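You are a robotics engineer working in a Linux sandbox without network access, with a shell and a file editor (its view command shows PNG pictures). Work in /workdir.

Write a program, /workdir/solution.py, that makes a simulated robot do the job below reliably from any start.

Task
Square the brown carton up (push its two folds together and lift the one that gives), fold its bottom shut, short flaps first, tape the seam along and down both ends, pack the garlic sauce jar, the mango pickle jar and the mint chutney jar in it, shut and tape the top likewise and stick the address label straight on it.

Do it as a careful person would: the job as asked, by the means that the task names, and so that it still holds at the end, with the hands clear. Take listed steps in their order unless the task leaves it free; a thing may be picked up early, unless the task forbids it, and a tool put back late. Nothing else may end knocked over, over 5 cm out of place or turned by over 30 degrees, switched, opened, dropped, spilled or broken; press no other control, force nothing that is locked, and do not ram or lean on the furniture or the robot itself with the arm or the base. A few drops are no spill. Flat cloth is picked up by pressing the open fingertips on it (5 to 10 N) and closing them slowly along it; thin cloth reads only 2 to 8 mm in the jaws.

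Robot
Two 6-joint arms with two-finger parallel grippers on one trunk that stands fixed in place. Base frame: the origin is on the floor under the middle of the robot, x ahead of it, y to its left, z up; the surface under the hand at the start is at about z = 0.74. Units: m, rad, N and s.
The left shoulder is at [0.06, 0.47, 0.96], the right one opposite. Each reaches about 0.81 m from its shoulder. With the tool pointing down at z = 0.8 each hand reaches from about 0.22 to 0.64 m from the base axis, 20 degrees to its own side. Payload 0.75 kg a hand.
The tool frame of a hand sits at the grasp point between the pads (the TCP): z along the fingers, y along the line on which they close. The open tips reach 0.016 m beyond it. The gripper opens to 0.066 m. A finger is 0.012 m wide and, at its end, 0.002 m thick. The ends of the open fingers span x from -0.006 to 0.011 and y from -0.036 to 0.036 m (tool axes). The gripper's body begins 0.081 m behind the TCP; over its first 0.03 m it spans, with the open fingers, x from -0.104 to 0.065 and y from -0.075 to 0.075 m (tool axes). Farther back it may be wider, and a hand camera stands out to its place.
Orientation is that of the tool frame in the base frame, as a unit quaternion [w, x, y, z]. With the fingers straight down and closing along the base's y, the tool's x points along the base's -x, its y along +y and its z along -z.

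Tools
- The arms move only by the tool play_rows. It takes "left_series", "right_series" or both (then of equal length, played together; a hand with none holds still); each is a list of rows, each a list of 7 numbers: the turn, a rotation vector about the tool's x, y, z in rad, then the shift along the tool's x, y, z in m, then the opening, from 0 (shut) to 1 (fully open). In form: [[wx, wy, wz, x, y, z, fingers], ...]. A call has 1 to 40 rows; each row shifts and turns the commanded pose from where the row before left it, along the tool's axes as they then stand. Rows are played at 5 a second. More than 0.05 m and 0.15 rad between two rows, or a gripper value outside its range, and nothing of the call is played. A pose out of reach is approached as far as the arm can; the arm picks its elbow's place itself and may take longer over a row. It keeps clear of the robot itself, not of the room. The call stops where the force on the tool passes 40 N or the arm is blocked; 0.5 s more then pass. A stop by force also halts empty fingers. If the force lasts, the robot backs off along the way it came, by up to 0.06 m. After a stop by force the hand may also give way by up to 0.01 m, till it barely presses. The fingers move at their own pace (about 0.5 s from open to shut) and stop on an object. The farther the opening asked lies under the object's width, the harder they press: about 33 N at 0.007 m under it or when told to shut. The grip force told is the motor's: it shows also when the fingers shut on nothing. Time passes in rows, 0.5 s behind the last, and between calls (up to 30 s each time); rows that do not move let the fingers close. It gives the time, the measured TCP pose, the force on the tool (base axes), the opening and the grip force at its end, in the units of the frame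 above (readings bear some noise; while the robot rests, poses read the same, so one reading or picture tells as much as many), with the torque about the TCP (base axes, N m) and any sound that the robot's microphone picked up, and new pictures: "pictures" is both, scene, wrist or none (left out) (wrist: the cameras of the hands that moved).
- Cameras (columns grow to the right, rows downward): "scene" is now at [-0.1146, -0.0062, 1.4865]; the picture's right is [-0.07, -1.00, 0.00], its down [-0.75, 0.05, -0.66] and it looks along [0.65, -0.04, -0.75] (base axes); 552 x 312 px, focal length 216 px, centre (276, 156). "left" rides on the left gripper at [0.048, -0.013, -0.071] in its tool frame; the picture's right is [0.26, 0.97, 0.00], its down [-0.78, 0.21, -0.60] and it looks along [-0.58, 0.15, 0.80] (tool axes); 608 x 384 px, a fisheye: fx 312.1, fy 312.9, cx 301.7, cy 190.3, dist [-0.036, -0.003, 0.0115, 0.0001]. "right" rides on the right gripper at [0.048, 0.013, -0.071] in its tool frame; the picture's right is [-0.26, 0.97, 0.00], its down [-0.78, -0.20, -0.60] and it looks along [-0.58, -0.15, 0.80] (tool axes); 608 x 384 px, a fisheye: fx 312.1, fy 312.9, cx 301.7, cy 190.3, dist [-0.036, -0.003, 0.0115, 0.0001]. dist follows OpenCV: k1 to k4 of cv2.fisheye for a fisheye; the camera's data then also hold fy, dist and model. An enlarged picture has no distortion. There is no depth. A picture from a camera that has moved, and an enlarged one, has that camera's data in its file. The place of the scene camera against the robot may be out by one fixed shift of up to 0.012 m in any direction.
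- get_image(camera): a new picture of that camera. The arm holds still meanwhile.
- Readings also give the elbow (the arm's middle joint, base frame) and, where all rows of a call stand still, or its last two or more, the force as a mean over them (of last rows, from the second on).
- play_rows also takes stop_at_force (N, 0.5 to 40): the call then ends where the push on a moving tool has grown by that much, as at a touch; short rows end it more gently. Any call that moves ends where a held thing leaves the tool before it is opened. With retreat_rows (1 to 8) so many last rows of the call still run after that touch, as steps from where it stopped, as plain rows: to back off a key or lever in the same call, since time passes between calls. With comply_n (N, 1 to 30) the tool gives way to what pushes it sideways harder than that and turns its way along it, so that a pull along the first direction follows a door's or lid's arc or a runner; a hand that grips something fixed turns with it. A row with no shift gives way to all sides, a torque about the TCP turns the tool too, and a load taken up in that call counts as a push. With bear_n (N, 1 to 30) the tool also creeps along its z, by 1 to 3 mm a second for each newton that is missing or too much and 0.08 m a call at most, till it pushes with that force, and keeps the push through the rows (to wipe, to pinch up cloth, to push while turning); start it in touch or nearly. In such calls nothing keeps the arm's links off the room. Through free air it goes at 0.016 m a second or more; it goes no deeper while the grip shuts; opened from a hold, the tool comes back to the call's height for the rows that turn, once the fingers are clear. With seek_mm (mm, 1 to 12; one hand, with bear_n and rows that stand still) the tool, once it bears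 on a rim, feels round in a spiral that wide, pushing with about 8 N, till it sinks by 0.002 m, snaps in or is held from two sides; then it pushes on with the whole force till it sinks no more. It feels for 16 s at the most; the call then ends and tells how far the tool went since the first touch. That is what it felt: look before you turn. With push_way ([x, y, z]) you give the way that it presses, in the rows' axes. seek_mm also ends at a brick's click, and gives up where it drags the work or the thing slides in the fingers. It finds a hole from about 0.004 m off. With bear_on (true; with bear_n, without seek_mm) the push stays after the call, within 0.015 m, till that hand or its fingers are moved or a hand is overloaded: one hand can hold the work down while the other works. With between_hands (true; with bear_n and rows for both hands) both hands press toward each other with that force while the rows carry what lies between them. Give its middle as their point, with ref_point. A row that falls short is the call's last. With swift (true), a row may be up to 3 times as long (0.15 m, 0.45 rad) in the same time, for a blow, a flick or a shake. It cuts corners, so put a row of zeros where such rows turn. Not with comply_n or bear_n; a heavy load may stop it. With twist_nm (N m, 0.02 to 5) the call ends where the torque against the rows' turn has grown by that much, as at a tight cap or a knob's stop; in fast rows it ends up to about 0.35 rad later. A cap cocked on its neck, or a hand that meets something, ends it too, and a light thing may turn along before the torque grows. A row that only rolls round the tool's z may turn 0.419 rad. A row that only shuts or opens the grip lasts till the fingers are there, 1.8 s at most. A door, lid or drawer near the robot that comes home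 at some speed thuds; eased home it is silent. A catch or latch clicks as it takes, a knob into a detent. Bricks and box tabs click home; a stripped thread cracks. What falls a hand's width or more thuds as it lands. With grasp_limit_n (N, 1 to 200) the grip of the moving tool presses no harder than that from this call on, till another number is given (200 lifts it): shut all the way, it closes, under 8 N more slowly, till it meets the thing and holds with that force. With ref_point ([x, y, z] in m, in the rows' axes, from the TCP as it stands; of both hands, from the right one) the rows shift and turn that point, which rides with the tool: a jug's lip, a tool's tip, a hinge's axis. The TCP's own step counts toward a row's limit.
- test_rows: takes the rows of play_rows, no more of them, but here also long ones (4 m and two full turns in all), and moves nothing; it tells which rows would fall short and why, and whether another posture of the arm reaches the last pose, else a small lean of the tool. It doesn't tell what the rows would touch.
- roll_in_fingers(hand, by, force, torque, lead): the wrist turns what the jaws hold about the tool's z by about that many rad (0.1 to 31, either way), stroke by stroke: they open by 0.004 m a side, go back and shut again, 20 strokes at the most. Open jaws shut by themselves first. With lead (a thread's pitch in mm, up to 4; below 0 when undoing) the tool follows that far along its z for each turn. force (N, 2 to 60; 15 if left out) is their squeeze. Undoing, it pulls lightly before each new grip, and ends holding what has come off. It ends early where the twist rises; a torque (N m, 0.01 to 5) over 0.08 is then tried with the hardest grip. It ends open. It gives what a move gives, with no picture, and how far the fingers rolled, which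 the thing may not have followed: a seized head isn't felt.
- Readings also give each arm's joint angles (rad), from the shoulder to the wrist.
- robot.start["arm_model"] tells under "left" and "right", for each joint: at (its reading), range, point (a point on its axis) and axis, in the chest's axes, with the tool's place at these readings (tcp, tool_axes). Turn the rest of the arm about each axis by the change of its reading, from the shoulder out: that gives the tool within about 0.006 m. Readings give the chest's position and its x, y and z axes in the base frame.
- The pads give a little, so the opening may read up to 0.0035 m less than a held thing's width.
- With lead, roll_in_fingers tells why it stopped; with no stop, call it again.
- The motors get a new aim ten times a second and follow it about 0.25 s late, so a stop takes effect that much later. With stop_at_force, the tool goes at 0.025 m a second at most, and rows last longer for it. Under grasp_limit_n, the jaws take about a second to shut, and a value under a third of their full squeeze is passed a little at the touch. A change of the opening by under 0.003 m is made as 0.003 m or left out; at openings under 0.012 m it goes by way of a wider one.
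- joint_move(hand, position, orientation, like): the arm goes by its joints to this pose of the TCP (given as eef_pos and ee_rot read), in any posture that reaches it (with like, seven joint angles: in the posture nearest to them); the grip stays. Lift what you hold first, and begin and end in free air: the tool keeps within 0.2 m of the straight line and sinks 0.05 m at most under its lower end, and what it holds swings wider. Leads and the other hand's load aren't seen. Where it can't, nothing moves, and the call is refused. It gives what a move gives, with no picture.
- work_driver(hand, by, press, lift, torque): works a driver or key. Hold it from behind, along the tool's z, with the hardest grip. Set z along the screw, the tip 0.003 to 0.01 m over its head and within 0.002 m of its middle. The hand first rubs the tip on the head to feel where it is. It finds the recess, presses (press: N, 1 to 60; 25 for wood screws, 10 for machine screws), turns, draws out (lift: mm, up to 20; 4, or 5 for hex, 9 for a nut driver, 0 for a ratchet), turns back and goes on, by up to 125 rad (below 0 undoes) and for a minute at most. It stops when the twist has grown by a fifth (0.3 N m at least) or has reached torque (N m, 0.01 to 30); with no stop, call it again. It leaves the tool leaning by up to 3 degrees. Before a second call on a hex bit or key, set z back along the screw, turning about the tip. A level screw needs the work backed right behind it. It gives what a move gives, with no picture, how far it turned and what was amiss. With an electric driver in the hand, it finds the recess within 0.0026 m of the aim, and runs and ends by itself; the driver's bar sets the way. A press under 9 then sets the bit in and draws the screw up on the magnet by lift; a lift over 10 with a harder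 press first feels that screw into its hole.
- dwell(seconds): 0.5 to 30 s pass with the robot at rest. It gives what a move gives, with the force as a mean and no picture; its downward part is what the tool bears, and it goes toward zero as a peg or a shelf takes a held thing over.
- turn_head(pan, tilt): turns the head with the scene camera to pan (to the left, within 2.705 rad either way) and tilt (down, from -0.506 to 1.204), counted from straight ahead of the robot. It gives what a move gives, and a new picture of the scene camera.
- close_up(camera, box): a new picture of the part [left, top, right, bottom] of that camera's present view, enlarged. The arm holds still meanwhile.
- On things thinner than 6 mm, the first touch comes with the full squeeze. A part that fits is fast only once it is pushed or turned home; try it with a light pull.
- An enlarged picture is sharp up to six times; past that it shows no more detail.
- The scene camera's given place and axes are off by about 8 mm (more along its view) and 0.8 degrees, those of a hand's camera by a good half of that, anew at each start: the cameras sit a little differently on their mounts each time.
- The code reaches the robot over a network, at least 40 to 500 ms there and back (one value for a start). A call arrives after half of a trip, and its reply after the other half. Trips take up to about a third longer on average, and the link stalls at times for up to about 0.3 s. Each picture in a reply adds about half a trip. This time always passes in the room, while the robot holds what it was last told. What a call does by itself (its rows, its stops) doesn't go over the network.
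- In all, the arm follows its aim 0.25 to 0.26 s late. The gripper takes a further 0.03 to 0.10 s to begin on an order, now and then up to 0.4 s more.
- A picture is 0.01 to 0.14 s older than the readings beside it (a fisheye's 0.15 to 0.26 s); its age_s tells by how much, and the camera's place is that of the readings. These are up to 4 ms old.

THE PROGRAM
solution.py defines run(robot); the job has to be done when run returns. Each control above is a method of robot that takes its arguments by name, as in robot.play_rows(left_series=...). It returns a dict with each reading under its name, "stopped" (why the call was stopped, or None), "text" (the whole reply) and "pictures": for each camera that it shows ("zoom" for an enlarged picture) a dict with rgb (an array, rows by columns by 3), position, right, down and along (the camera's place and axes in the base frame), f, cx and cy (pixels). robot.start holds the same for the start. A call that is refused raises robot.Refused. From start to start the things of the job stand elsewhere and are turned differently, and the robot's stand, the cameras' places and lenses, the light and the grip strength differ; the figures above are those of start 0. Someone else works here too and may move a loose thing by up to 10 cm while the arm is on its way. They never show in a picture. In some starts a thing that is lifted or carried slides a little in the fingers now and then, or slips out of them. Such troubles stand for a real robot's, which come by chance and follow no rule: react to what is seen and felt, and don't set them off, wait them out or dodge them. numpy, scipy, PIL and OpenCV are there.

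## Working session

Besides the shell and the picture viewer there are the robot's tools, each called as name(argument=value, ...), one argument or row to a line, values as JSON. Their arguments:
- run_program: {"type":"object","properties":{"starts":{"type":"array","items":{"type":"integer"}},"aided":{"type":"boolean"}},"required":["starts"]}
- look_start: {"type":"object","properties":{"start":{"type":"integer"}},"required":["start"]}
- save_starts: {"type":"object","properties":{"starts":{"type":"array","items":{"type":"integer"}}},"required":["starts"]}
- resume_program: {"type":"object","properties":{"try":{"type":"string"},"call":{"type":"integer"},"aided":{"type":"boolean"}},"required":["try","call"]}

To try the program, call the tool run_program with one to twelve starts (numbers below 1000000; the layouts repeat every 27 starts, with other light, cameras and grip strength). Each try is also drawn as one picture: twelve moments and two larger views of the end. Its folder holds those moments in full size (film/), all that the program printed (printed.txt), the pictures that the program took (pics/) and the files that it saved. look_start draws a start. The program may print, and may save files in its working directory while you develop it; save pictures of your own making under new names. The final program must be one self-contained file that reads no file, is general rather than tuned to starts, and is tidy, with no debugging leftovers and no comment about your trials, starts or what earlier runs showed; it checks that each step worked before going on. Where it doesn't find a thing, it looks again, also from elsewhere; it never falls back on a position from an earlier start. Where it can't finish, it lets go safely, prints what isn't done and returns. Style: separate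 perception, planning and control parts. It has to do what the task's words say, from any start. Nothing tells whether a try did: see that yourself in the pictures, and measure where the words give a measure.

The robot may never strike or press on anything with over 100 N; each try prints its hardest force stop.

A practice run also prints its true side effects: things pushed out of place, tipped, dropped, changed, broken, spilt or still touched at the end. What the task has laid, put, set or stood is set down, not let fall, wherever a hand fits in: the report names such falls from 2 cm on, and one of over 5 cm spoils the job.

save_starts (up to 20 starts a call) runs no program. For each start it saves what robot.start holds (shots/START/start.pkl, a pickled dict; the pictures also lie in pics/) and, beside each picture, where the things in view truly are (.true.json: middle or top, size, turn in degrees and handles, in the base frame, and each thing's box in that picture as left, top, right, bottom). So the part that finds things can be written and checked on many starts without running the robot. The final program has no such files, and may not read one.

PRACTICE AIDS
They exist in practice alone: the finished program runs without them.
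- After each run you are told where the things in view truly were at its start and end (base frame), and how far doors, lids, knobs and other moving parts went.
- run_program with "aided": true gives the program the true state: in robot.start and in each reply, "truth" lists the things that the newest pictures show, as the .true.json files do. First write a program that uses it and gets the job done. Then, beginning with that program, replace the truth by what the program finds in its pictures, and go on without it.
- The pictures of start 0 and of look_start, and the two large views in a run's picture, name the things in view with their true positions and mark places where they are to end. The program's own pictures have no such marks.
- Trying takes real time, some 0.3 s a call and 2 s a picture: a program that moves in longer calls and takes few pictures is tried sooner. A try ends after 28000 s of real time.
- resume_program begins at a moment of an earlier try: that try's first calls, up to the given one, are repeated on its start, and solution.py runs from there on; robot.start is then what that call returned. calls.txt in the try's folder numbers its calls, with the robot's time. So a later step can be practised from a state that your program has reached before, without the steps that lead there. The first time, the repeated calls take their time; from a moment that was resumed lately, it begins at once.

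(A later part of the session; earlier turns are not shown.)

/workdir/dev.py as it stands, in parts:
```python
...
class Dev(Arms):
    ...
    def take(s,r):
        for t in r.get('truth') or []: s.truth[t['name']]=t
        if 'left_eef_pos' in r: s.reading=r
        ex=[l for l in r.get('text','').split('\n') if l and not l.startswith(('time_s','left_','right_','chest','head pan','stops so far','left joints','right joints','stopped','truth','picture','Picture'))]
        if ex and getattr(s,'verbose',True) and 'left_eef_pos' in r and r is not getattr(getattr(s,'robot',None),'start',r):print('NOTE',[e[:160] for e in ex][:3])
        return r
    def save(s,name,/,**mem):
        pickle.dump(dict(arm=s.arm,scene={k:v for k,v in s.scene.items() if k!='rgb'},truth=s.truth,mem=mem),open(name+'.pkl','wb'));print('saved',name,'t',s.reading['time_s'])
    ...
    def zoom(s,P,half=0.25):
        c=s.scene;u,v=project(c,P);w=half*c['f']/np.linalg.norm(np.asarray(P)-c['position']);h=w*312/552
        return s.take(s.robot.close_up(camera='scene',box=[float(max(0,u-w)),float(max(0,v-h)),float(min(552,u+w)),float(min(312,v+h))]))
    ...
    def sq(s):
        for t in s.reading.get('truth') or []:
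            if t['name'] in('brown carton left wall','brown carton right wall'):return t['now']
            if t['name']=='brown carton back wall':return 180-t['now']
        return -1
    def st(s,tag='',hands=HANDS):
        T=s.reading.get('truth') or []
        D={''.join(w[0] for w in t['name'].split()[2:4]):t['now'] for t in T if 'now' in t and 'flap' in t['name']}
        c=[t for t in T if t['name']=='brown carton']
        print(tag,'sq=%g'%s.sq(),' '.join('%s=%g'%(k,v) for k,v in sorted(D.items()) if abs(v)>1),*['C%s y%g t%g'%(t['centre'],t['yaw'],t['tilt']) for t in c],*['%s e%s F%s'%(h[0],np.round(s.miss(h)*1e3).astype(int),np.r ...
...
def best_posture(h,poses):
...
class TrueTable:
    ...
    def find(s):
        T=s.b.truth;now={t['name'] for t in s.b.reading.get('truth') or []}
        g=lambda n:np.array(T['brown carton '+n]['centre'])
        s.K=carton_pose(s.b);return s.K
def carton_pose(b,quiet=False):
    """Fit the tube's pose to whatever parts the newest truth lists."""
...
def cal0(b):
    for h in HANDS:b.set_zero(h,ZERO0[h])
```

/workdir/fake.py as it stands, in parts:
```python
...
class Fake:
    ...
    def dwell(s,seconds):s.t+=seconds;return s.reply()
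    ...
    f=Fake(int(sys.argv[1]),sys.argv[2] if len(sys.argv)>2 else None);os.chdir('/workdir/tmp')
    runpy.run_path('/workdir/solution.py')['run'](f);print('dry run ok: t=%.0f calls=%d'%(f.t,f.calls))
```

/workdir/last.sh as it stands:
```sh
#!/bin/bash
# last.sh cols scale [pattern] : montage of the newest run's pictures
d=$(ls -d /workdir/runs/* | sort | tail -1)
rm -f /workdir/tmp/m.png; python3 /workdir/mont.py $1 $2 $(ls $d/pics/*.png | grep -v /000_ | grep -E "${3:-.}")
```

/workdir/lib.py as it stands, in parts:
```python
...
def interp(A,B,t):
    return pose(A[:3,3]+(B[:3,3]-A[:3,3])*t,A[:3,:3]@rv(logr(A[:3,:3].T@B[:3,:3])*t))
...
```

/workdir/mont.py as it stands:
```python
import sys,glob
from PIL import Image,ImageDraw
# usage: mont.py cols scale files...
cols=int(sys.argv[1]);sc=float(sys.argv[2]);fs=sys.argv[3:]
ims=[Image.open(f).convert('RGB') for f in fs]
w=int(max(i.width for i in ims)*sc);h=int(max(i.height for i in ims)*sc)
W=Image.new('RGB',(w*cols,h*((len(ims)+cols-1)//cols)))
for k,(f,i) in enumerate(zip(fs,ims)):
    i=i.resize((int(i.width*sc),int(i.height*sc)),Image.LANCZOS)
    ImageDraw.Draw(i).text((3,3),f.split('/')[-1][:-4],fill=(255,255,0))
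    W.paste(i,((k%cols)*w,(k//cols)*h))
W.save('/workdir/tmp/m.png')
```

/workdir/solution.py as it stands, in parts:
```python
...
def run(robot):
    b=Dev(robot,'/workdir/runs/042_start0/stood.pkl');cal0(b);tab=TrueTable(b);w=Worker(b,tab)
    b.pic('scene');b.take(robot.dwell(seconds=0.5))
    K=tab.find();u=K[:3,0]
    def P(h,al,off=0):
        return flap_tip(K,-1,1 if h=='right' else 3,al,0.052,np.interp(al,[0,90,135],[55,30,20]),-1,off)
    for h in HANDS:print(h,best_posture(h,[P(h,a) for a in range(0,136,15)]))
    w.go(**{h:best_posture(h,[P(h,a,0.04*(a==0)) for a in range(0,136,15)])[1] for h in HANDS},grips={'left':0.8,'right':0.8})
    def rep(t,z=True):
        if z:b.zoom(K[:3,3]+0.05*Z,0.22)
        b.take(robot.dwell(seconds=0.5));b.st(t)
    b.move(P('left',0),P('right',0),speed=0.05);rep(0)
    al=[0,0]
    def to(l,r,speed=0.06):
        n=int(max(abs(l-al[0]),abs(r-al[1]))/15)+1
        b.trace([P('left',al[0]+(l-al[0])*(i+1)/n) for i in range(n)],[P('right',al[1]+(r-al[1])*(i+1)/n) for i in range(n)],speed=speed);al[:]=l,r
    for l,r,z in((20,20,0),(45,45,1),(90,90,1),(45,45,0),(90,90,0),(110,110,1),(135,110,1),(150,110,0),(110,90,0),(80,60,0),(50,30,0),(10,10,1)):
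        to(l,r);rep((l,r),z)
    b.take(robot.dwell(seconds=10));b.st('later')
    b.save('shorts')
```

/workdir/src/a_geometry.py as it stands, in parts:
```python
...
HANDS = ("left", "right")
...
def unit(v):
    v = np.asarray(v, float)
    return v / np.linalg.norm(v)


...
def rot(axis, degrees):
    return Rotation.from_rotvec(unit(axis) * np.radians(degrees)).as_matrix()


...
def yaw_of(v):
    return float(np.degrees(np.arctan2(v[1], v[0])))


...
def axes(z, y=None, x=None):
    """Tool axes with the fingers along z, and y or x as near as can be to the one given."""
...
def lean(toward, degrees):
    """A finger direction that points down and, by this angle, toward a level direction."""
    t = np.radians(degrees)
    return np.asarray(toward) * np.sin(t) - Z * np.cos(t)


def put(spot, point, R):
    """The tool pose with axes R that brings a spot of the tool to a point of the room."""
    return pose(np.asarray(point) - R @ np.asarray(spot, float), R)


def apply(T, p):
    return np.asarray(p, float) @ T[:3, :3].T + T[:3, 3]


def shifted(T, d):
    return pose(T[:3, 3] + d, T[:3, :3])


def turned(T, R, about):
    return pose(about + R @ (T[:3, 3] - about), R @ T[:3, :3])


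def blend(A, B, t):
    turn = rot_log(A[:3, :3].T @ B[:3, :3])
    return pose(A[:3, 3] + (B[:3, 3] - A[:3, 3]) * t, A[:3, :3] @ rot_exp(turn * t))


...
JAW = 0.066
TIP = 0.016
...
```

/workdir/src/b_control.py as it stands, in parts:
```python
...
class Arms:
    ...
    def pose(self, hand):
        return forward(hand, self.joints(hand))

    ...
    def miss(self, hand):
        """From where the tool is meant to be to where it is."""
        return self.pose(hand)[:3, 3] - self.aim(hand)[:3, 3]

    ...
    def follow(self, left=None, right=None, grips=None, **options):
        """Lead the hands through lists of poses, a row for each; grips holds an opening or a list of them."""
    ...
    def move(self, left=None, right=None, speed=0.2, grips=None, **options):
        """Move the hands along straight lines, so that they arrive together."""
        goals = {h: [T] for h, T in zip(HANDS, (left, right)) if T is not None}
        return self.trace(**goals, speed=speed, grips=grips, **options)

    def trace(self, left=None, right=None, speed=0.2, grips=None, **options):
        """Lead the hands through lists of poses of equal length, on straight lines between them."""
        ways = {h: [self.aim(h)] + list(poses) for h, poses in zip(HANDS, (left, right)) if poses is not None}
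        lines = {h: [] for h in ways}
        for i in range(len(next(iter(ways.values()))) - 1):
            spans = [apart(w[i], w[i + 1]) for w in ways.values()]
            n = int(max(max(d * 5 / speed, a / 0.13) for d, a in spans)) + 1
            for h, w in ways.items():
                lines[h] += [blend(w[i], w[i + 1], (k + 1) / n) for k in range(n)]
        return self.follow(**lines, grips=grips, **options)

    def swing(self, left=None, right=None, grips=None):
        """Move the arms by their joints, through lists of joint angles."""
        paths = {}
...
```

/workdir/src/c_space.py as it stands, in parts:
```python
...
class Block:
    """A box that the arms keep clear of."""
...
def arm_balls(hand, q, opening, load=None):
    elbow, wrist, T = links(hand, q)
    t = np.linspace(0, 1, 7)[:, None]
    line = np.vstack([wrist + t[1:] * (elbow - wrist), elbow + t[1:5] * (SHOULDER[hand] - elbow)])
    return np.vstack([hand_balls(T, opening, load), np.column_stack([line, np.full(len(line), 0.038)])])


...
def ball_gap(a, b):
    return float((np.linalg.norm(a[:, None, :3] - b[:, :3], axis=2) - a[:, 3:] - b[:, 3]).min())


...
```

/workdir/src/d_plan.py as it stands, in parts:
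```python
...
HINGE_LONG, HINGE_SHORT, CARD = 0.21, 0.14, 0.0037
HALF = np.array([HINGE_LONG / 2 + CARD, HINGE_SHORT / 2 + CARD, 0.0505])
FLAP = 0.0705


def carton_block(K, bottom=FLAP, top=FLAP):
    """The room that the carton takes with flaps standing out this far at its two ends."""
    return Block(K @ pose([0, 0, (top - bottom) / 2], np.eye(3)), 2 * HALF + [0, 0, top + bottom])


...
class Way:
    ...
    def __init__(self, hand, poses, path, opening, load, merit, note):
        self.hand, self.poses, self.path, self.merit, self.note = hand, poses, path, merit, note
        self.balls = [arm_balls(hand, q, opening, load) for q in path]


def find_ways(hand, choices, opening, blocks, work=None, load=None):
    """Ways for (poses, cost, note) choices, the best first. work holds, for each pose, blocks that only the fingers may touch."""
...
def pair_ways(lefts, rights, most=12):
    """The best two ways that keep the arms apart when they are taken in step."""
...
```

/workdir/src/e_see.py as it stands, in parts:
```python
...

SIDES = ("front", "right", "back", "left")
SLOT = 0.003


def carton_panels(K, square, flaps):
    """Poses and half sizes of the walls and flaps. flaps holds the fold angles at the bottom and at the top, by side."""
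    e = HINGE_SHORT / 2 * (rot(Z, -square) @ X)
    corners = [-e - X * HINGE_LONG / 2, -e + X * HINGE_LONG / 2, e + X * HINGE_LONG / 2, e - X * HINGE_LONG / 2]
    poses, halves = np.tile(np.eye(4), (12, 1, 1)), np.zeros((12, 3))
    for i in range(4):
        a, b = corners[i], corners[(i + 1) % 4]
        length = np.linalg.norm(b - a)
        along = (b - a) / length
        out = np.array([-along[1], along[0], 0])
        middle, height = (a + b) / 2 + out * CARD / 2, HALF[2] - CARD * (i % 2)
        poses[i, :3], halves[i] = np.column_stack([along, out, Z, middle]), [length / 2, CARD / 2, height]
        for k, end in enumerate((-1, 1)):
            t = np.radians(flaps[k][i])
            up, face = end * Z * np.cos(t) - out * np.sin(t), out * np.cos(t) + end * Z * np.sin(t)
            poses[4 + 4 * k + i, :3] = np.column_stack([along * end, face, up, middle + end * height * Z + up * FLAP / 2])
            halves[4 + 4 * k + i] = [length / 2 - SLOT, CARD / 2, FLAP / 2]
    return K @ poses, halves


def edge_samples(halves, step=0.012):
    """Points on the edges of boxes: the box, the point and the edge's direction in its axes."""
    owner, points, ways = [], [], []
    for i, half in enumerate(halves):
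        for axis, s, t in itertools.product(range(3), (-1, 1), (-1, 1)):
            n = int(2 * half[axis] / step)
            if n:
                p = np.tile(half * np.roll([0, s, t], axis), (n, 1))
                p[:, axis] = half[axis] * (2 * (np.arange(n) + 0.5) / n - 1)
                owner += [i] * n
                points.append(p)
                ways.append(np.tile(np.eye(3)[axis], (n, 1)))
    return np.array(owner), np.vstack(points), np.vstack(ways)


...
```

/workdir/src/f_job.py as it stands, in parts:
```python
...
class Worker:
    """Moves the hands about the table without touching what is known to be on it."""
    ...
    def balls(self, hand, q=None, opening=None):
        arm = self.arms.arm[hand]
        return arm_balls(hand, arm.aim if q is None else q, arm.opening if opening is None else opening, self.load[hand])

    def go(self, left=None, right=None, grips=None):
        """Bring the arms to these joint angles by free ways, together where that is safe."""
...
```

resume_program(
  try="042_start0",
  call=70,
  aided=true,
)

```text
start 0: the program ran to its end; ended at 164 s after 36 calls; force stops 0; side effects: carton front bottom is still touched; picture: runs/045_start0/film.png
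truly, at the start (base frame, m): brown carton middle [0.442, -0.068, 0.742], turned -69.0 degrees; garlic sauce jar middle [0.42, 0.348, 0.782], turned -90.0 degrees; brown carton inside top [0.401, -0.085, 0.813], turned -69.0 degrees; mango pickle jar middle [0.42, 0.268, 0.782], turned -90.0 degrees; mint chutney jar middle [0.42, 0.188, 0.782], turned -90.0 degrees; address label middle [0.56, 0.224, 0.815], turned -101.0 degrees; brown carton left bottom flap middle [0.353, -0.066, 0.748], turned to 0.0 degrees (shut 90.0, open 0.0); brown carton front bottom flap middle [0.362, -0.1, 0.742], turned to 0.0 degrees (shut 90.0, open 0.0); brown carton left wall middle [0.429, -0.036, 0.748], turned to 2.0 degrees (shut 90.0, open 0.0); brown carton left top flap middle [0.506, -0.006, 0.748], turned to 0.0 degrees (shut 90.0, open 0.0); brown carton front top flap middle [0.523, -0.037, 0.742], turned to 0.0 degrees (shut 90.0, open 0.0); brown carton back bottom flap middle [0.413, -0.23, 0.751], turned to 0.0 degrees (shut 90.0, open 0.0); brown carton back wall middle [0.493, -0.199, 0.751], turned to 178.0 degrees (shut 90.0, open 0.0); preserves board middle [0.42, 0.268, 0.744], turned -90.0 degrees; brown carton back top flap middle [0.574, -0.167, 0.751], turned to 0.0 degrees (shut 90.0, open 0.0); label feeder middle [0.592, 0.217, 0.777], turned -101.0 degrees
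truly, at the end (base frame, m): brown carton middle [0.358, -0.126, 0.861], turned -21.0 degrees; garlic sauce jar middle [0.42, 0.348, 0.782], turned -90.0 degrees; brown carton inside top [0.384, -0.059, 0.906], turned -21.0 degrees; mango pickle jar middle [0.42, 0.268, 0.782], turned -90.0 degrees; mint chutney jar middle [0.42, 0.188, 0.782], turned -90.0 degrees; address label middle [0.56, 0.224, 0.815], turned -101.0 degrees; brown carton front bottom flap middle [0.358, -0.127, 0.948], turned to -1.1 degrees (shut 90.0, open 0.0); brown carton back bottom flap middle [0.463, -0.027, 0.948], turned to -1.2 degrees (shut 90.0, open 0.0); brown carton right bottom flap middle [0.51, -0.116, 0.944], turned to 0.5 degrees (shut 90.0, open 0.0); brown carton left bottom flap middle [0.312, -0.038, 0.944], turned to 0.7 degrees (shut 90.0, open 0.0); brown carton back wall middle [0.463, -0.028, 0.861], turned to 116.4 degrees (shut 90.0, open 0.0); brown carton right wall middle [0.51, -0.116, 0.861], turned to 63.6 degrees (shut 90.0, open 0.0); brown carton left wall middle [0.312, -0.037, 0.861], turned to 63.6 degrees (shut 90.0, open 0.0); brown carton front top flap middle [0.358, -0.126, 0.775], turned to -0.7 degrees (shut 90.0, open 0.0); brown carton right top flap middle [0.51, -0.117, 0.779], turned to -1.3 degrees (shut 90.0, open 0.0); brown carton back top flap middle [0.463, -0.028, 0.775], turned to -0.8 degrees (shut 90.0, open 0.0)
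truly, parts that move: brown carton left bottom flap turns from 90 (shut) to 0 (open) degrees: 0 at the start, 0 to 14.4 on the way, 0.7 at the end; brown carton front bottom flap turns from 90 (shut) to 0 (open) degrees: 0 at the start, -1.6 to 0.6 on the way, -1.1 at the end; brown carton left wall turns from 90 (shut) to 0 (open) degrees: 2 at the start, 2 to 85.2 on the way, 63.6 at the end; brown carton left top flap turns from 90 (shut) to 0 (open) degrees: 0 at the start, 0 to 0 on the way, 0 at the end; brown carton front top flap turns from 90 (shut) to 0 (open) degrees: 0 at the start, -2.8 to 1.1 on the way, -0.7 at the end; brown carton back bottom flap turns from 90 (shut) to 0 (open) degrees: 0 at the start, -1.5 to 0 on the way, -1.2 at the end; brown carton back wall turns from 90 (shut) to 0 (open) degrees: 178 at the start, 94.8 to 178 on the way, 116.4 at the end; brown carton back top flap turns from 90 (shut) to 0 (open) degrees: 0 at the start, -0.9 to 7 on the way, -0.8 at the end
K [ 0.4085 -0.0708  0.8604] yaw -80.1 z [-0.0001 -0.0117 -0.9999] n 7 res 0.0041
left (np.float64(0.4802263543489197), array([0.7053, 0.2592, 1.8518, 1.2746, 0.5819, 1.4814]))
right (np.float64(0.7759172977626213), array([0.2853, 0.3155, 1.7445, 1.0457, 1.2101, 1.2155]))
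0 sq=85.2 bb=-1.2 ft=1.1 C[0.335, -0.082, 0.861] y-77 t90 l e[-2  2  0] F[-9 10  0] r e[ 5 -2  0] F[-13  -6   1]
(20, 20) sq=63.1 bb=-1.5 fb=-1.6 ft=1.1 lb=7.4 rb=7.2 C[0.34, -0.086, 0.861] y-53 t90 l e[-1  2 -1] F[-10  10   0] r e[ 6 -4  3] F[ 1 -3 -6]
(45, 45) sq=43.8 lb=1.5 rb=3 C[0.333, -0.102, 0.861] y-22 t90 l e[0 0 2] F[-10  13   0] r e[ 5 -3 -2] F[-10  -8   0]
(90, 90) sq=33.6 bb=-1.3 lb=1.7 rb=1.6 C[0.346, -0.105, 0.861] y-8 t90 l e[-1  0  4] F[-7 10  1] r e[ 5 -2  2] F[-10  -8   0]
(45, 45) sq=48.7 bb=-1.3 C[0.351, -0.114, 0.891] y-15 t91 l e[0 2 0] F[ 12 -13  -1] r e[ 4 -2  0] F[14  8 -3]
(90, 90) sq=34.4 bb=-1.3 lb=3.1 rb=3.5 C[0.347, -0.11, 0.861] y-6 t90 l e[-3 -3  6] F[-12  15   2] r e[ 6 -2  4] F[-9 -8  4]
(110, 110) sq=31.2 bb=-1.3 fb=-1.2 ft=-2.1 lb=1.9 rb=1.7 C[0.348, -0.107, 0.861] y-5 t90 l e[ 0 -5 17] F[-10  12   7] r e[ 7  2 15] F[-10  -9  10]
(135, 110) sq=31.6 bb=-1.3 bt=1.2 fb=-1.2 ft=-2.6 lb=2.7 rb=1.5 C[0.348, -0.106, 0.861] y-5 t90 l e[  0 -10  35] F[-7  8 18] r e[ 8  2 15] F[-8 -7 10]
(150, 110) sq=34.4 bb=-1.3 bt=7 fb=-1.2 ft=-2.8 lb=2.2 rb=1.5 rt=-3.7 C[0.35, -0.103, 0.861] y-7 t90 l e[  3 -11  45] F[ 10 -14  20] r e[ 9  3 15] F[-5 -6  9]
(110, 90) sq=32.8 bb=-1.3 fb=-1.2 lb=1.5 rb=1.5 rt=-1.5 C[0.346, -0.107, 0.862] y-8 t90 l e[-1 -2 16] F[ 11 -15   6] r e[ 4 -4  0] F[15  9 -2]
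(80, 60) sq=38.9 bb=-1.3 fb=-1.1 lb=1.4 C[0.351, -0.118, 0.878] y-10 t95 l e[-1  1  0] F[ 13 -15  -1] r e[ 6 -2  1] F[14  9 -1]
(50, 30) sq=52.4 bb=-1.2 fb=-1.1 C[0.357, -0.129, 0.893] y-15 t93 l e[0 0 0] F[ 12 -13  -2] r e[ 5 -1  2] F[15  8 -3]
(10, 10) sq=63.6 bb=-1.2 fb=-1.1 C[0.359, -0.126, 0.861] y-21 t90 l e[1 0 2] F[ 11 -10  -2] r e[ 3 -1  3] F[8 3 0]
later sq=63.6 bb=-1.2 fb=-1.1 rt=-1.3 C[0.358, -0.126, 0.861] y-21 t90 l e[0 1 3] F[ 7 -5 -2] r e[ 2 -2  3] F[ 4  2 -2]
saved shorts t 164.0
```

```bash
cd /workdir
sed -i 's/np.interp(al,\[0,90,135\],\[55,30,20\])/np.interp(al,[0,60,90,135],[78,30,15,12])/' solution.py
python - <<'E'
s=open('/workdir/solution.py').read()
s=s.replace("((20,20,0),(45,45,1),(90,90,1),(45,45,0),(90,90,0),(110,110,1),(135,110,1),(150,110,0),(110,90,0),(80,60,0),(50,30,0),(10,10,1))","((10,10,0),(20,20,0),(45,45,1),(90,90,1),(110,110,1),(135,110,1),(150,110,0),(110,90,0),(80,60,0),(50,30,1))")
s=s.replace("to(l,r);rep((l,r),z)","to(l,r);rep((l,r),z)\n        if b.sq()<65:return")
s=s.replace("K=tab.find();u=K[:3,0]","K=tab.find();K[:3,:3]=rot(Z,yaw_of(K[:3,0])+(90-b.sq())/2)@rot(X,180)")
open('/workdir/solution.py','w').write(s)
E
python fake.py 0 runs/042_start0/stood.pkl | sed -n '2,3p;$p'
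```

```text
left (np.float64(0.4058103574521207), array([0.6168, 0.4013, 1.9108, 1.9439, 0.9017, 0.7785]))
right (np.float64(0.7637141741934553), array([0.1874, 0.4147, 1.8868, 1.4636, 1.3751, 0.8587]))
dry run ok: t=36 calls=26
```

```bash
cd /workdir; sed -i 's/+(90-b.sq())\/2//' solution.py; python fake.py 0 runs/042_start0/stood.pkl | tail -1
```

```text
dry run ok: t=36 calls=26
```

resume_program(
  try="042_start0",
  call=70,
  aided=true,
)

```text
start 0: the program ran to its end; ended at 159 s after 32 calls; force stops 0; side effects: none; picture: runs/046_start0/film.png
truly, at the start (base frame, m): brown carton middle [0.442, -0.068, 0.742], turned -69.0 degrees; garlic sauce jar middle [0.42, 0.348, 0.782], turned -90.0 degrees; brown carton inside top [0.401, -0.085, 0.813], turned -69.0 degrees; mango pickle jar middle [0.42, 0.268, 0.782], turned -90.0 degrees; mint chutney jar middle [0.42, 0.188, 0.782], turned -90.0 degrees; address label middle [0.56, 0.224, 0.815], turned -101.0 degrees; brown carton left bottom flap middle [0.353, -0.066, 0.748], turned to 0.0 degrees (shut 90.0, open 0.0); brown carton front bottom flap middle [0.362, -0.1, 0.742], turned to 0.0 degrees (shut 90.0, open 0.0); brown carton left wall middle [0.429, -0.036, 0.748], turned to 2.0 degrees (shut 90.0, open 0.0); brown carton left top flap middle [0.506, -0.006, 0.748], turned to 0.0 degrees (shut 90.0, open 0.0); brown carton front top flap middle [0.523, -0.037, 0.742], turned to 0.0 degrees (shut 90.0, open 0.0); brown carton back bottom flap middle [0.413, -0.23, 0.751], turned to 0.0 degrees (shut 90.0, open 0.0); brown carton back wall middle [0.493, -0.199, 0.751], turned to 178.0 degrees (shut 90.0, open 0.0); preserves board middle [0.42, 0.268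, 0.744], turned -90.0 degrees; brown carton back top flap middle [0.574, -0.167, 0.751], turned to 0.0 degrees (shut 90.0, open 0.0); label feeder middle [0.592, 0.217, 0.777], turned -101.0 degrees
truly, at the end (base frame, m): brown carton middle [0.338, -0.089, 0.861], turned -80.0 degrees; garlic sauce jar middle [0.42, 0.348, 0.782], turned -90.0 degrees; brown carton inside top [0.409, -0.076, 0.906], turned -80.0 degrees; mango pickle jar middle [0.42, 0.268, 0.782], turned -90.0 degrees; mint chutney jar middle [0.42, 0.188, 0.782], turned -90.0 degrees; address label middle [0.56, 0.224, 0.815], turned -101.0 degrees; brown carton left bottom flap middle [0.395, -0.001, 0.926], turned to 59.8 degrees (shut 90.0, open 0.0); brown carton right bottom flap middle [0.423, -0.151, 0.926], turned to 59.9 degrees (shut 90.0, open 0.0); brown carton left wall middle [0.39, 0.029, 0.861], turned to 89.7 degrees (shut 90.0, open 0.0); brown carton right wall middle [0.428, -0.181, 0.861], turned to 89.7 degrees (shut 90.0, open 0.0); brown carton front bottom flap middle [0.339, -0.089, 0.948], turned to 1.3 degrees (shut 90.0, open 0.0); brown carton back bottom flap middle [0.48, -0.063, 0.948], turned to -1.1 degrees (shut 90.0, open 0.0); brown carton back wall middle [0.48, -0.063, 0.861], turned to 90.3 degrees (shut 90.0, open 0.0); brown carton left top flap middle [0.39, 0.029, 0.779], turned to 0.0 degrees (shut 90.0, open 0.0); brown carton right top flap middle [0.428, -0.181, 0.779], turned to -0.0 degrees (shut 90.0, open 0.0); brown carton back top flap middle [0.479, -0.063, 0.775], turned to 0.4 degrees (shut 90.0, open 0.0)
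truly, parts that move: brown carton left bottom flap turns from 90 (shut) to 0 (open) degrees: 0 at the start, 0 to 102.6 on the way, 59.8 at the end; brown carton front bottom flap turns from 90 (shut) to 0 (open) degrees: 0 at the start, 0 to 1.3 on the way, 1.3 at the end; brown carton left wall turns from 90 (shut) to 0 (open) degrees: 2 at the start, 2 to 90.4 on the way, 89.7 at the end; brown carton left top flap turns from 90 (shut) to 0 (open) degrees: 0 at the start, 0 to 0 on the way, 0 at the end; brown carton front top flap turns from 90 (shut) to 0 (open) degrees: 0 at the start, 0 to 1.5 on the way, 1.5 at the end; brown carton back bottom flap turns from 90 (shut) to 0 (open) degrees: 0 at the start, -1.2 to 0 on the way, -1.1 at the end; brown carton back wall turns from 90 (shut) to 0 (open) degrees: 178 at the start, 89.6 to 178 on the way, 90.3 at the end; brown carton back top flap turns from 90 (shut) to 0 (open) degrees: 0 at the start, -0.5 to 0.4 on the way, 0.4 at the end
K [ 0.4085 -0.0708  0.8604] yaw -80.1 z [-0.0001 -0.0117 -0.9999] n 7 res 0.0041
left (np.float64(0.41347657869034693), array([0.6539, 0.3575, 2.0168, 2.0847, 0.864 , 0.6662]))
right (np.float64(0.7461731588072166), array([0.2028, 0.4601, 1.8318, 1.4315, 1.4111, 0.864 ]))
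0 sq=85.7 bb=-1.2 lb=1.5 C[0.337, -0.08, 0.862] y-80 t90 l e[-1  1  1] F[-9  8  2] r e[ 4 -1 -1] F[ 3 -1  0]
(10, 10) sq=88.8 bb=-1.2 lb=7.5 rb=7.5 C[0.338, -0.086, 0.861] y-79 t90 l e[-1  2  3] F[ 0  3 -8] r e[ 5 -3  0] F[ 0 -4 -7]
(20, 20) sq=88.8 bb=-1.2 lb=17 rb=15.9 C[0.338, -0.086, 0.861] y-79 t90 l e[2 2 6] F[-2  7 -6] r e[ 6 -6  2] F[ 0 -5 -6]
(45, 45) sq=88.8 bb=-1.2 lb=41.2 rb=42.3 C[0.338, -0.086, 0.861] y-79 t90 l e[0 2 4] F[-9 11  2] r e[ 6 -5  3] F[ 0 -4 -5]
(90, 90) sq=88.8 bb=-1.2 lb=85.2 rb=88.3 C[0.338, -0.085, 0.861] y-79 t90 l e[ 0 -1  5] F[-12  18  -1] r e[ 6 -2  3] F[-12 -12   0]
(110, 110) sq=88.6 bb=-1.2 lb=101.9 rb=102.6 C[0.337, -0.085, 0.861] y-79 t90 l e[ 0 -2  7] F[ 4 -4 14] r e[ 6 -1  7] F[ 7  2 16]
(135, 110) sq=88.6 bb=-1.2 lb=101.6 rb=102.7 C[0.337, -0.085, 0.861] y-79 t90 l e[ 0 -7 26] F[  7 -14  11] r e[ 5 -2  8] F[ 5  2 15]
(150, 110) sq=88.6 bb=-1.2 lb=102.5 rb=102.7 C[0.336, -0.085, 0.861] y-79 t90 l e[  0 -10  36] F[ 13 -24  17] r e[ 5 -1  8] F[ 5  0 15]
(110, 90) sq=90.4 bb=-1.1 fb=1.3 lb=92 rb=86.1 C[0.338, -0.088, 0.861] y-79 t90 l e[ 0  0 16] F[-7 12 -5] r e[ 3 -2  6] F[-2 -1 -6]
(80, 60) sq=89.7 bb=-1.1 fb=1.3 ft=1.5 lb=74.6 rb=60.9 C[0.338, -0.089, 0.861] y-80 t90 l e[0 0 5] F[  8 -13  -2] r e[ 4 -2  2] F[14 11  0]
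(50, 30) sq=89.7 bb=-1.1 fb=1.3 lb=59.8 rb=59.9 C[0.338, -0.089, 0.861] y-80 t90 l e[0 0 3] F[ 12 -14  -1] r e[ 3 -1  1] F[1 3 5]
later sq=89.7 bb=-1.1 fb=1.3 lb=59.8 rb=59.9 C[0.338, -0.089, 0.861] y-80 t90 l e[1 2 4] F[ 6 -8 -1] r e[ 1 -1 -1] F[-1  0  3]
saved shorts t 159.1
```

```bash
cd /workdir; tail -1 runs/046_start0/calls.txt
python - <<'E'
s=open('/workdir/solution.py').read()
i=s.index('def flap_tip');j=s.index('def run')
open('/workdir/dev.py','a').write(s[i:j])
E
cat > solution.py <<'E'
import sys
sys.path.insert(0,'/workdir')
from dev import *
def run(robot):
    b=Dev(robot,'/workdir/runs/046_start0/shorts.pkl');tab=TrueTable(b);w=Worker(b,tab)
    tab.K=K=pose([0.409,-0.076,0.861],rot(Z,-80)@rot(X,180));u=K[:3,0];near=K[:3,1]
    def rep(t,z=True):
        if z:b.zoom(K[:3,3]+0.05*Z,0.22)
        b.take(robot.dwell(seconds=0.5));b.st(t)
    # left: shut finger behind the back wall, coming from the left
    R=axes(lean(unit(u-0.2*near),55),x=Z);stop=lambda d:put([0,0,TIP],K[:3,3]-near*(HALF[1]+0.008+d)+0.02*Z+0.01*u,R)
    R=axes(lean(u,55),y=near)
    def P(al,off=0):
        T=flap_tip(K,-1,0,al,0.052,np.interp(al,[0,60,90,135],[78,30,15,12]),-1,off)
        return turned(T,rot(Z,25*np.cos(np.radians(al))**2),apply(T,[0,0,TIP]))
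    l=best_posture('left',[shifted(stop(0.02),0.13*Z),stop(0)]);r=best_posture('right',[P(0,0.04)]+[P(a) for a in range(0,100,15)]);print(l,r)
    w.go(l[1],r[1],grips={'left':0,'right':0})
    b.move(left=stop(0.02));b.move(stop(0),P(0),speed=0.05);rep(0)
    for al in(10,20,30,45,60,75,90):
        b.move(right=P(al),speed=0.05);rep(al,al in(20,45,90))
        if np.linalg.norm(b.miss('right'))>0.03:break
    b.save('long')
E
python fake.py 0 runs/046_start0/shorts.pkl | sed -n '1p;$p'
```

```text
102 159.1 s dwell
(np.float64(0.37595784038770896), array([0.7141, 0.7951, 0.7507, 0.7196, 0.9004, 2.207 ])) (np.float64(0.3984465787301864), array([ 1.3269,  0.0922,  2.4332, -2.2148,  0.9321, -0.4922]))
dry run ok: t=26 calls=20
```

resume_program(
  try="046_start0",
  call=102,
  aided=true,
)

```text
start 0: the program ran to its end; ended at 197 s after 26 calls; force stops 3, the hardest at 40 N; side effects: carton is still touched; carton front bottom is still touched; carton back bottom is still touched; picture: runs/047_start0/film.png
truly, at the start (base frame, m): brown carton middle [0.442, -0.068, 0.742], turned -69.0 degrees; garlic sauce jar middle [0.42, 0.348, 0.782], turned -90.0 degrees; brown carton inside top [0.401, -0.085, 0.813], turned -69.0 degrees; mango pickle jar middle [0.42, 0.268, 0.782], turned -90.0 degrees; mint chutney jar middle [0.42, 0.188, 0.782], turned -90.0 degrees; address label middle [0.56, 0.224, 0.815], turned -101.0 degrees; brown carton left bottom flap middle [0.353, -0.066, 0.748], turned to 0.0 degrees (shut 90.0, open 0.0); brown carton front bottom flap middle [0.362, -0.1, 0.742], turned to 0.0 degrees (shut 90.0, open 0.0); brown carton left wall middle [0.429, -0.036, 0.748], turned to 2.0 degrees (shut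 90.0, open 0.0); brown carton left top flap middle [0.506, -0.006, 0.748], turned to 0.0 degrees (shut 90.0, open 0.0); brown carton front top flap middle [0.523, -0.037, 0.742], turned to 0.0 degrees (shut 90.0, open 0.0); brown carton back bottom flap middle [0.413, -0.23, 0.751], turned to 0.0 degrees (shut 90.0, open 0.0); brown carton back wall middle [0.493, -0.199, 0.751], turned to 178.0 degrees (shut 90.0, open 0.0); preserves board middle [0.42, 0.268, 0.744], turned -90.0 degrees; brown carton back top flap middle [0.574, -0.167, 0.751], turned to 0.0 degrees (shut 90.0, open 0.0); label feeder middle [0.592, 0.217, 0.777], turned -101.0 degrees
truly, at the end (base frame, m): brown carton middle [0.392, -0.102, 0.897], turned -58.0 degrees; garlic sauce jar middle [0.42, 0.348, 0.782], turned -90.0 degrees; mango pickle jar middle [0.42, 0.268, 0.782], turned -90.0 degrees; mint chutney jar middle [0.42, 0.188, 0.782], turned -90.0 degrees; address label middle [0.56, 0.224, 0.815], turned -101.0 degrees; brown carton back bottom flap middle [0.53, -0.018, 0.934], turned to 4.1 degrees (shut 90.0, open 0.0); brown carton front bottom flap middle [0.416, -0.087, 0.979], turned to 1.1 degrees (shut 90.0, open 0.0); brown carton left bottom flap middle [0.428, 0.009, 0.935], turned to 59.8 degrees (shut 90.0, open 0.0); brown carton back wall middle [0.509, -0.032, 0.851], turned to 90.9 degrees (shut 90.0, open 0.0); brown carton right bottom flap middle [0.509, -0.12, 0.935], turned to 59.7 degrees (shut 90.0, open 0.0); brown carton left wall middle [0.395, 0.024, 0.874], turned to 89.1 degrees (shut 90.0, open 0.0); brown carton front top flap middle [0.37, -0.116, 0.815], turned to 0.9 degrees (shut 90.0, open 0.0); brown carton right wall middle [0.507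, -0.157, 0.874], turned to 89.1 degrees (shut 90.0, open 0.0); brown carton left top flap middle [0.372, 0.011, 0.796], turned to -1.4 degrees (shut 90.0, open 0.0); brown carton back top flap middle [0.51, -0.031, 0.772], turned to -46.6 degrees (shut 90.0, open 0.0); brown carton right top flap middle [0.485, -0.172, 0.796], turned to -0.2 degrees (shut 90.0, open 0.0)
truly, parts that move: brown carton left bottom flap turns from 90 (shut) to 0 (open) degrees: 0 at the start, 0 to 102.6 on the way, 59.8 at the end; brown carton front bottom flap turns from 90 (shut) to 0 (open) degrees: 0 at the start, 0 to 5.7 on the way, 1.1 at the end; brown carton left wall turns from 90 (shut) to 0 (open) degrees: 2 at the start, 2 to 90.4 on the way, 89.1 at the end; brown carton left top flap turns from 90 (shut) to 0 (open) degrees: 0 at the start, -3.4 to 0.5 on the way, -1.4 at the end; brown carton front top flap turns from 90 (shut) to 0 (open) degrees: 0 at the start, 0 to 2.1 on the way, 0.9 at the end; brown carton back bottom flap turns from 90 (shut) to 0 (open) degrees: 0 at the start, -26.8 to 5.7 on the way, 4.1 at the end; brown carton back wall turns from 90 (shut) to 0 (open) degrees: 178 at the start, 89.6 to 178 on the way, 90.9 at the end; brown carton back top flap turns from 90 (shut) to 0 (open) degrees: 0 at the start, -55 to 0.4 on the way, -46.6 at the end
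(np.float64(0.37595784038770896), array([0.7141, 0.7951, 0.7507, 0.7196, 0.9004, 2.207 ])) (np.float64(0.3984465787301864), array([ 1.3269,  0.0922,  2.4332, -2.2148,  0.9321, -0.4922]))
0 sq=88.3 bb=-7.7 bt=-37.8 fb=2.9 lb=59.8 rb=59.8 C[0.316, -0.099, 0.886] y-74 t102 l e[23  9 63] F[18 -4 20] r e[ 0  4 17] F[-16 -20  13]
10 sq=89.9 bb=5.6 bt=-46.5 fb=5.6 lb=59.9 rb=59.8 C[0.319, -0.103, 0.893] y-75 t107 l e[17  4 61] F[16 -4 19] r e[ 0  3 17] F[ -8 -10   1]
20 sq=89.9 bb=5.6 bt=-46.9 fb=5.6 lb=59.9 lt=-3.1 rb=59.8 C[0.332, -0.113, 0.893] y-69 t107 l e[22  8 61] F[16 -3 18] r e[-4  6 12] F[-14  -8   0]
30 sq=89.9 bb=5.7 bt=-50.2 fb=5.6 lb=60 lt=-3.3 rb=59.9 C[0.343, -0.115, 0.897] y-66 t109 l e[30 15 57] F[18  2 16] r e[-6  8 13] F[-22 -18  10]
45 sq=89.9 bb=5.7 bt=-54.4 fb=5.7 lb=60.1 lt=-1.9 rb=60 C[0.351, -0.111, 0.9] y-65 t112 l e[39 23 54] F[21  3 15] r e[-9 10 24] F[-26 -22  16]
HALTED stopped in row 2 (right hand): the force on the tool passed its limit at 40 N (the readings are from after the stop); the commanded pose is now the me
60 sq=89.3 bb=4.2 bt=-54.2 fb=4.6 lb=60 rb=59.8 C[0.354, -0.11, 0.901] y-64 t112 l e[43 27 55] F[2 1 2] r e[0 0 0] F[-4 -3  6]
HALTED stopped in row 6 (right hand): the force on the tool passed its limit at 40 N (the readings are from after the stop); the commanded pose is now the me
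75 sq=89.4 bb=3.7 bt=-52.5 fb=4.7 lb=59.8 lt=-1.3 rb=59.8 C[0.375, -0.109, 0.899] y-60 t111 l e[56 38 56] F[ 6 -2  2] r e[0 0 0] F[-2  0 10]
HALTED stopped in row 7 (right hand): the force on the tool passed its limit at 40 N (the readings are from after the stop); the commanded pose is now the me
90 sq=89.1 bb=4.1 bt=-46.6 fb=1.1 lb=59.8 lt=-1.4 rb=59.7 C[0.392, -0.102, 0.897] y-58 t108 l e[67 48 60] F[5 0 2] r e[-1  0 -1] F[-4 -3  5]
saved long t 196.8
```

```bash
cd /workdir; ./last.sh 2 0.8 zoom
```

```text
(no output)
```

View /workdir/tmp/m.png

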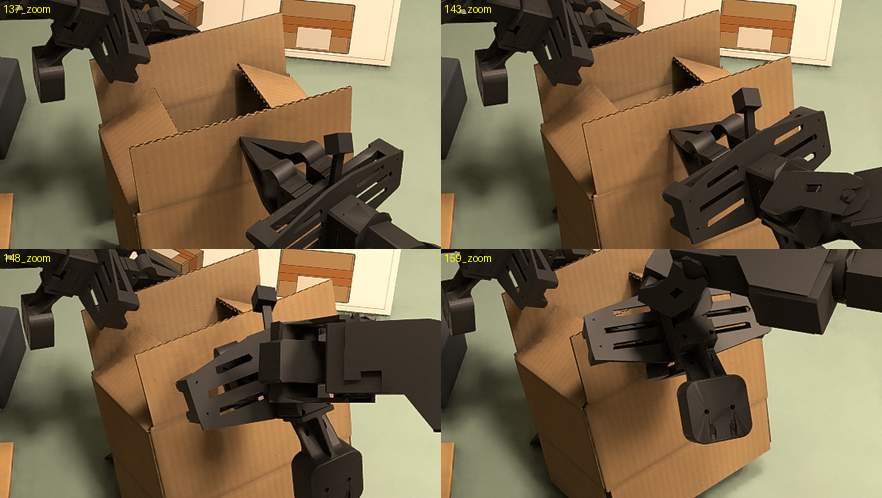

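```bash
cd /workdir
python - <<'E'
s=open('src/e_see.py').read()
i=s.index('SIDES =');j=s.index('def edge_samples')
panels=s[i:j].replace('SIDES = ("front", "right", "back", "left")\n','')
s=s[:i]+s[j:]
open('src/e_see.py','w').write(s)
d=open('src/d_plan.py').read()
d=d.replace("def carton_block(",panels.replace('SLOT = 0.003\n\n\n','')+"def carton_block(",1).replace("FLAP = 0.0705","FLAP, SLOT = 0.0705, 0.003\nFAR, RIGHT, NEAR, LEFT = range(4)\nOUTWARD = (Y, X, -Y, -X)")
d=d.replace("corners = [-e - X * HINGE_LONG / 2, -e + X * HINGE_LONG / 2, e + X * HINGE_LONG / 2, e - X * HINGE_LONG / 2]","corners = [-e - X * HINGE_LONG / 2, -e + X * HINGE_LONG / 2, e + X * HINGE_LONG / 2, e - X * HINGE_LONG / 2]")
d=d.replace('''        self.balls = [arm_balls(hand, q, opening, load) for q in path]''','''        self.grips = list(np.broadcast_to(opening, len(poses)))
        self.balls = [arm_balls(hand, q, g, load) for q, g in zip(path, self.grips)]''')
d+='''

class Lid:
    """Hand poses for folding the upper end of the standing carton. Its frame lies in the middle of the rim."""

    def __init__(self, K):
        self.K, self.T = K, K @ pose(HALF[2] * Z, np.eye(3))

    def blocks(self, angles):
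        poses, halves = carton_panels(self.K, 90, [np.zeros(4), angles])
        return [Block(self.K, 2 * HALF)] + [Block(T, 2 * h) for T, h in zip(poses[8:], halves[8:])]

    @staticmethod
    def on_flap(side, angle, radius):
        """A point on the outer face of a flap that is folded by this angle, and the face's normal."""
        out, t = OUTWARD[side], np.radians(angle)
        hinge = out * (HALF[1 - side % 2] - CARD / 2) - Z * CARD * (side % 2)
        normal = out * np.cos(t) + Z * np.sin(t)
        return hinge + radius * (Z * np.cos(t) - out * np.sin(t)) + normal * CARD / 2, normal

    def touch(self, point, normal, R, finger=0.0):
        return self.T @ put([0, finger, TIP], point + normal * 0.006 * abs(R[:, 0] @ normal), R)

    def fold(self, side, angles, aside, flip, slant=0.0):
        """Fingertips that lead a flap through these angles, always nearly square to it, from a pose clear of it."""
        out, poses = OUTWARD[side], []
        for angle, gap in [(angles[0], 0.04)] + [(a, 0.0) for a in angles]:
            point, normal = self.on_flap(side, angle, 0.052)
            R = axes(lean(-out, np.interp(angle, [0, 60, 90], [78, 30, 15])), x=flip * out)
            poses.append(self.touch(point + aside + gap * normal, normal, rot(R[:, 0] * flip, slant) @ R))
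        return poses

    def hook(self, flip, tilt):
        """Poses and openings in which one finger of the right hand holds the short flap while the other folds the far flap."""
        poses, grips = [], []
        for y, z, roll, gap in ((0.098, 0.135, 25, JAW), (0.098, 0.065, 30, JAW), (0.094, 0.034, 35, JAW), (0.07, 0.035, 35, JAW),
                                (0.047, 0.038, 35, JAW), (0.03, 0.027, 20, 0.045), (0.022, 0.0, 0, 0.04), (0.022, 0.08, 0, 0.04)):
            R = rot(X, roll) @ rot(Y, tilt) @ axes(-Z, y=flip * Y)
            poses.append(self.touch(np.array([0.058, y, z]), Z, R, flip * gap / 2))
            grips.append(gap / JAW)
        return poses, grips

    def press(self, point, R, above=0.08):
        """Fingertips over a point of the lid and on it."""
        return [self.touch(np.asarray(point) + h * Z, Z, R) for h in (above, 0.0)]
'''
open('src/d_plan.py','w').write(d)
s=open('src/b_control.py').read()
s=s.replace('''        """Lead the hands through lists of poses of equal length, on straight lines between them."""''','''        """Lead the hands through lists of poses of equal length, on straight lines between them; grips may hold such lists too."""''')
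s=s.replace('''        lines = {h: [] for h in ways}
''','''        lines, marks = {h: [] for h in ways}, [0]
''').replace('''                lines[h] += [blend(w[i], w[i + 1], (k + 1) / n) for k in range(n)]
        return self.follow(**lines, grips=grips, **options)''','''                lines[h] += [blend(w[i], w[i + 1], (k + 1) / n) for k in range(n)]
            marks.append(marks[-1] + n)
        grips = {h: g if np.isscalar(g) else np.interp(np.arange(marks[-1]) + 1, marks, [self.arm[h].opening, *g])
                 for h, g in (grips or {}).items()}
        return self.follow(**lines, grips=grips, **options)''')
open('src/b_control.py','w').write(s)
s=open('dev.py').read()
s+='''
def upright(b,quiet=False):
    K=carton_pose(b,quiet);y=yaw_of(K[:3,0]);return pose(K[:3,3],rot(Z,y))
def best(ways,what=''):
    print(what,[(x.note,round(float(x.merit),2)) for x in ways[:4]]);return ways[0]
'''
open('dev.py','w').write(s)
E
cat > solution.py <<'E'
import sys
sys.path.insert(0,'/workdir')
from dev import *
def run(robot):
    b=Dev(robot,'/workdir/runs/042_start0/stood.pkl');cal0(b);tab=TrueTable(b);w=Worker(b,tab)
    tab.K=K=pose([0.4085,-0.0708,0.861],rot(Z,-80));lid=Lid(K);B=tab.blocks()
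    def rep(t,z=True):
        if z:b.zoom(K[:3,3]+0.05*Z,0.22)
        b.take(robot.dwell(seconds=0.5));b.st(t)
    A=[0,15,30,45,60,75,90,100]
    work=[lid.blocks([0,a,0,a]) for a in [0]+A]
    ways={h:find_ways(h,[(lid.fold(s,A,-0.025*Y,f),0,f) for f in(1,-1)],0.55,B,work) for h,s in(('left',LEFT),('right',RIGHT))}
    for h in HANDS:best(ways[h],h)
    l,r=pair_ways(ways['left'],ways['right'])
    w.go(l.path[0],r.path[0],grips={'left':0.55,'right':0.55})
    b.trace(l.poses[1:],r.poses[1:],speed=0.06);rep('shorts')
    b.move(left=shifted(l.poses[-1],-0.008*Z));b.move(right=shifted(r.poses[-1],0.1*Z+0.02*K[:3,0]))
    ways=[]
    for f in(1,-1):
        for t in(35,45,55):
            P,G=lid.hook(f,t);ways+=find_ways('right',[(P,0,(f,t))],G,B,[lid.blocks([a,s,0,100]) for a,s in zip((0,0,0,15,35,60,90,60),(60,60,90,90,90,90,90,90))])
    r=best(sorted(ways,key=lambda w:-w.merit),'hook');print([round(ball_gap(x,l.balls[-1]),3) for x in r.balls])
    w.go(right=r.path[0],grips={'right':1.0})
    for i in range(1,7):
        b.trace(right=r.poses[i:i+1],grips={'right':r.grips[i:i+1]},speed=0.05);rep(i,i>1)
    b.save('far')
E
python fake.py 0 runs/042_start0/stood.pkl | grep -v sq=
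```

```text
left [(1, 0.69), (-1, 0.69)]
right [(1, 0.69), (-1, 0.69), (1, 0.66), (-1, 0.66)]
hook [((-1, 55), 1.0), ((-1, 55), 1.0), ((-1, 45), 0.83), ((-1, 45), 0.83)]
[0.084, 0.1, 0.105, 0.105, 0.1, 0.098, 0.107, 0.073]
saved far t 30.4
dry run ok: t=30 calls=19
```

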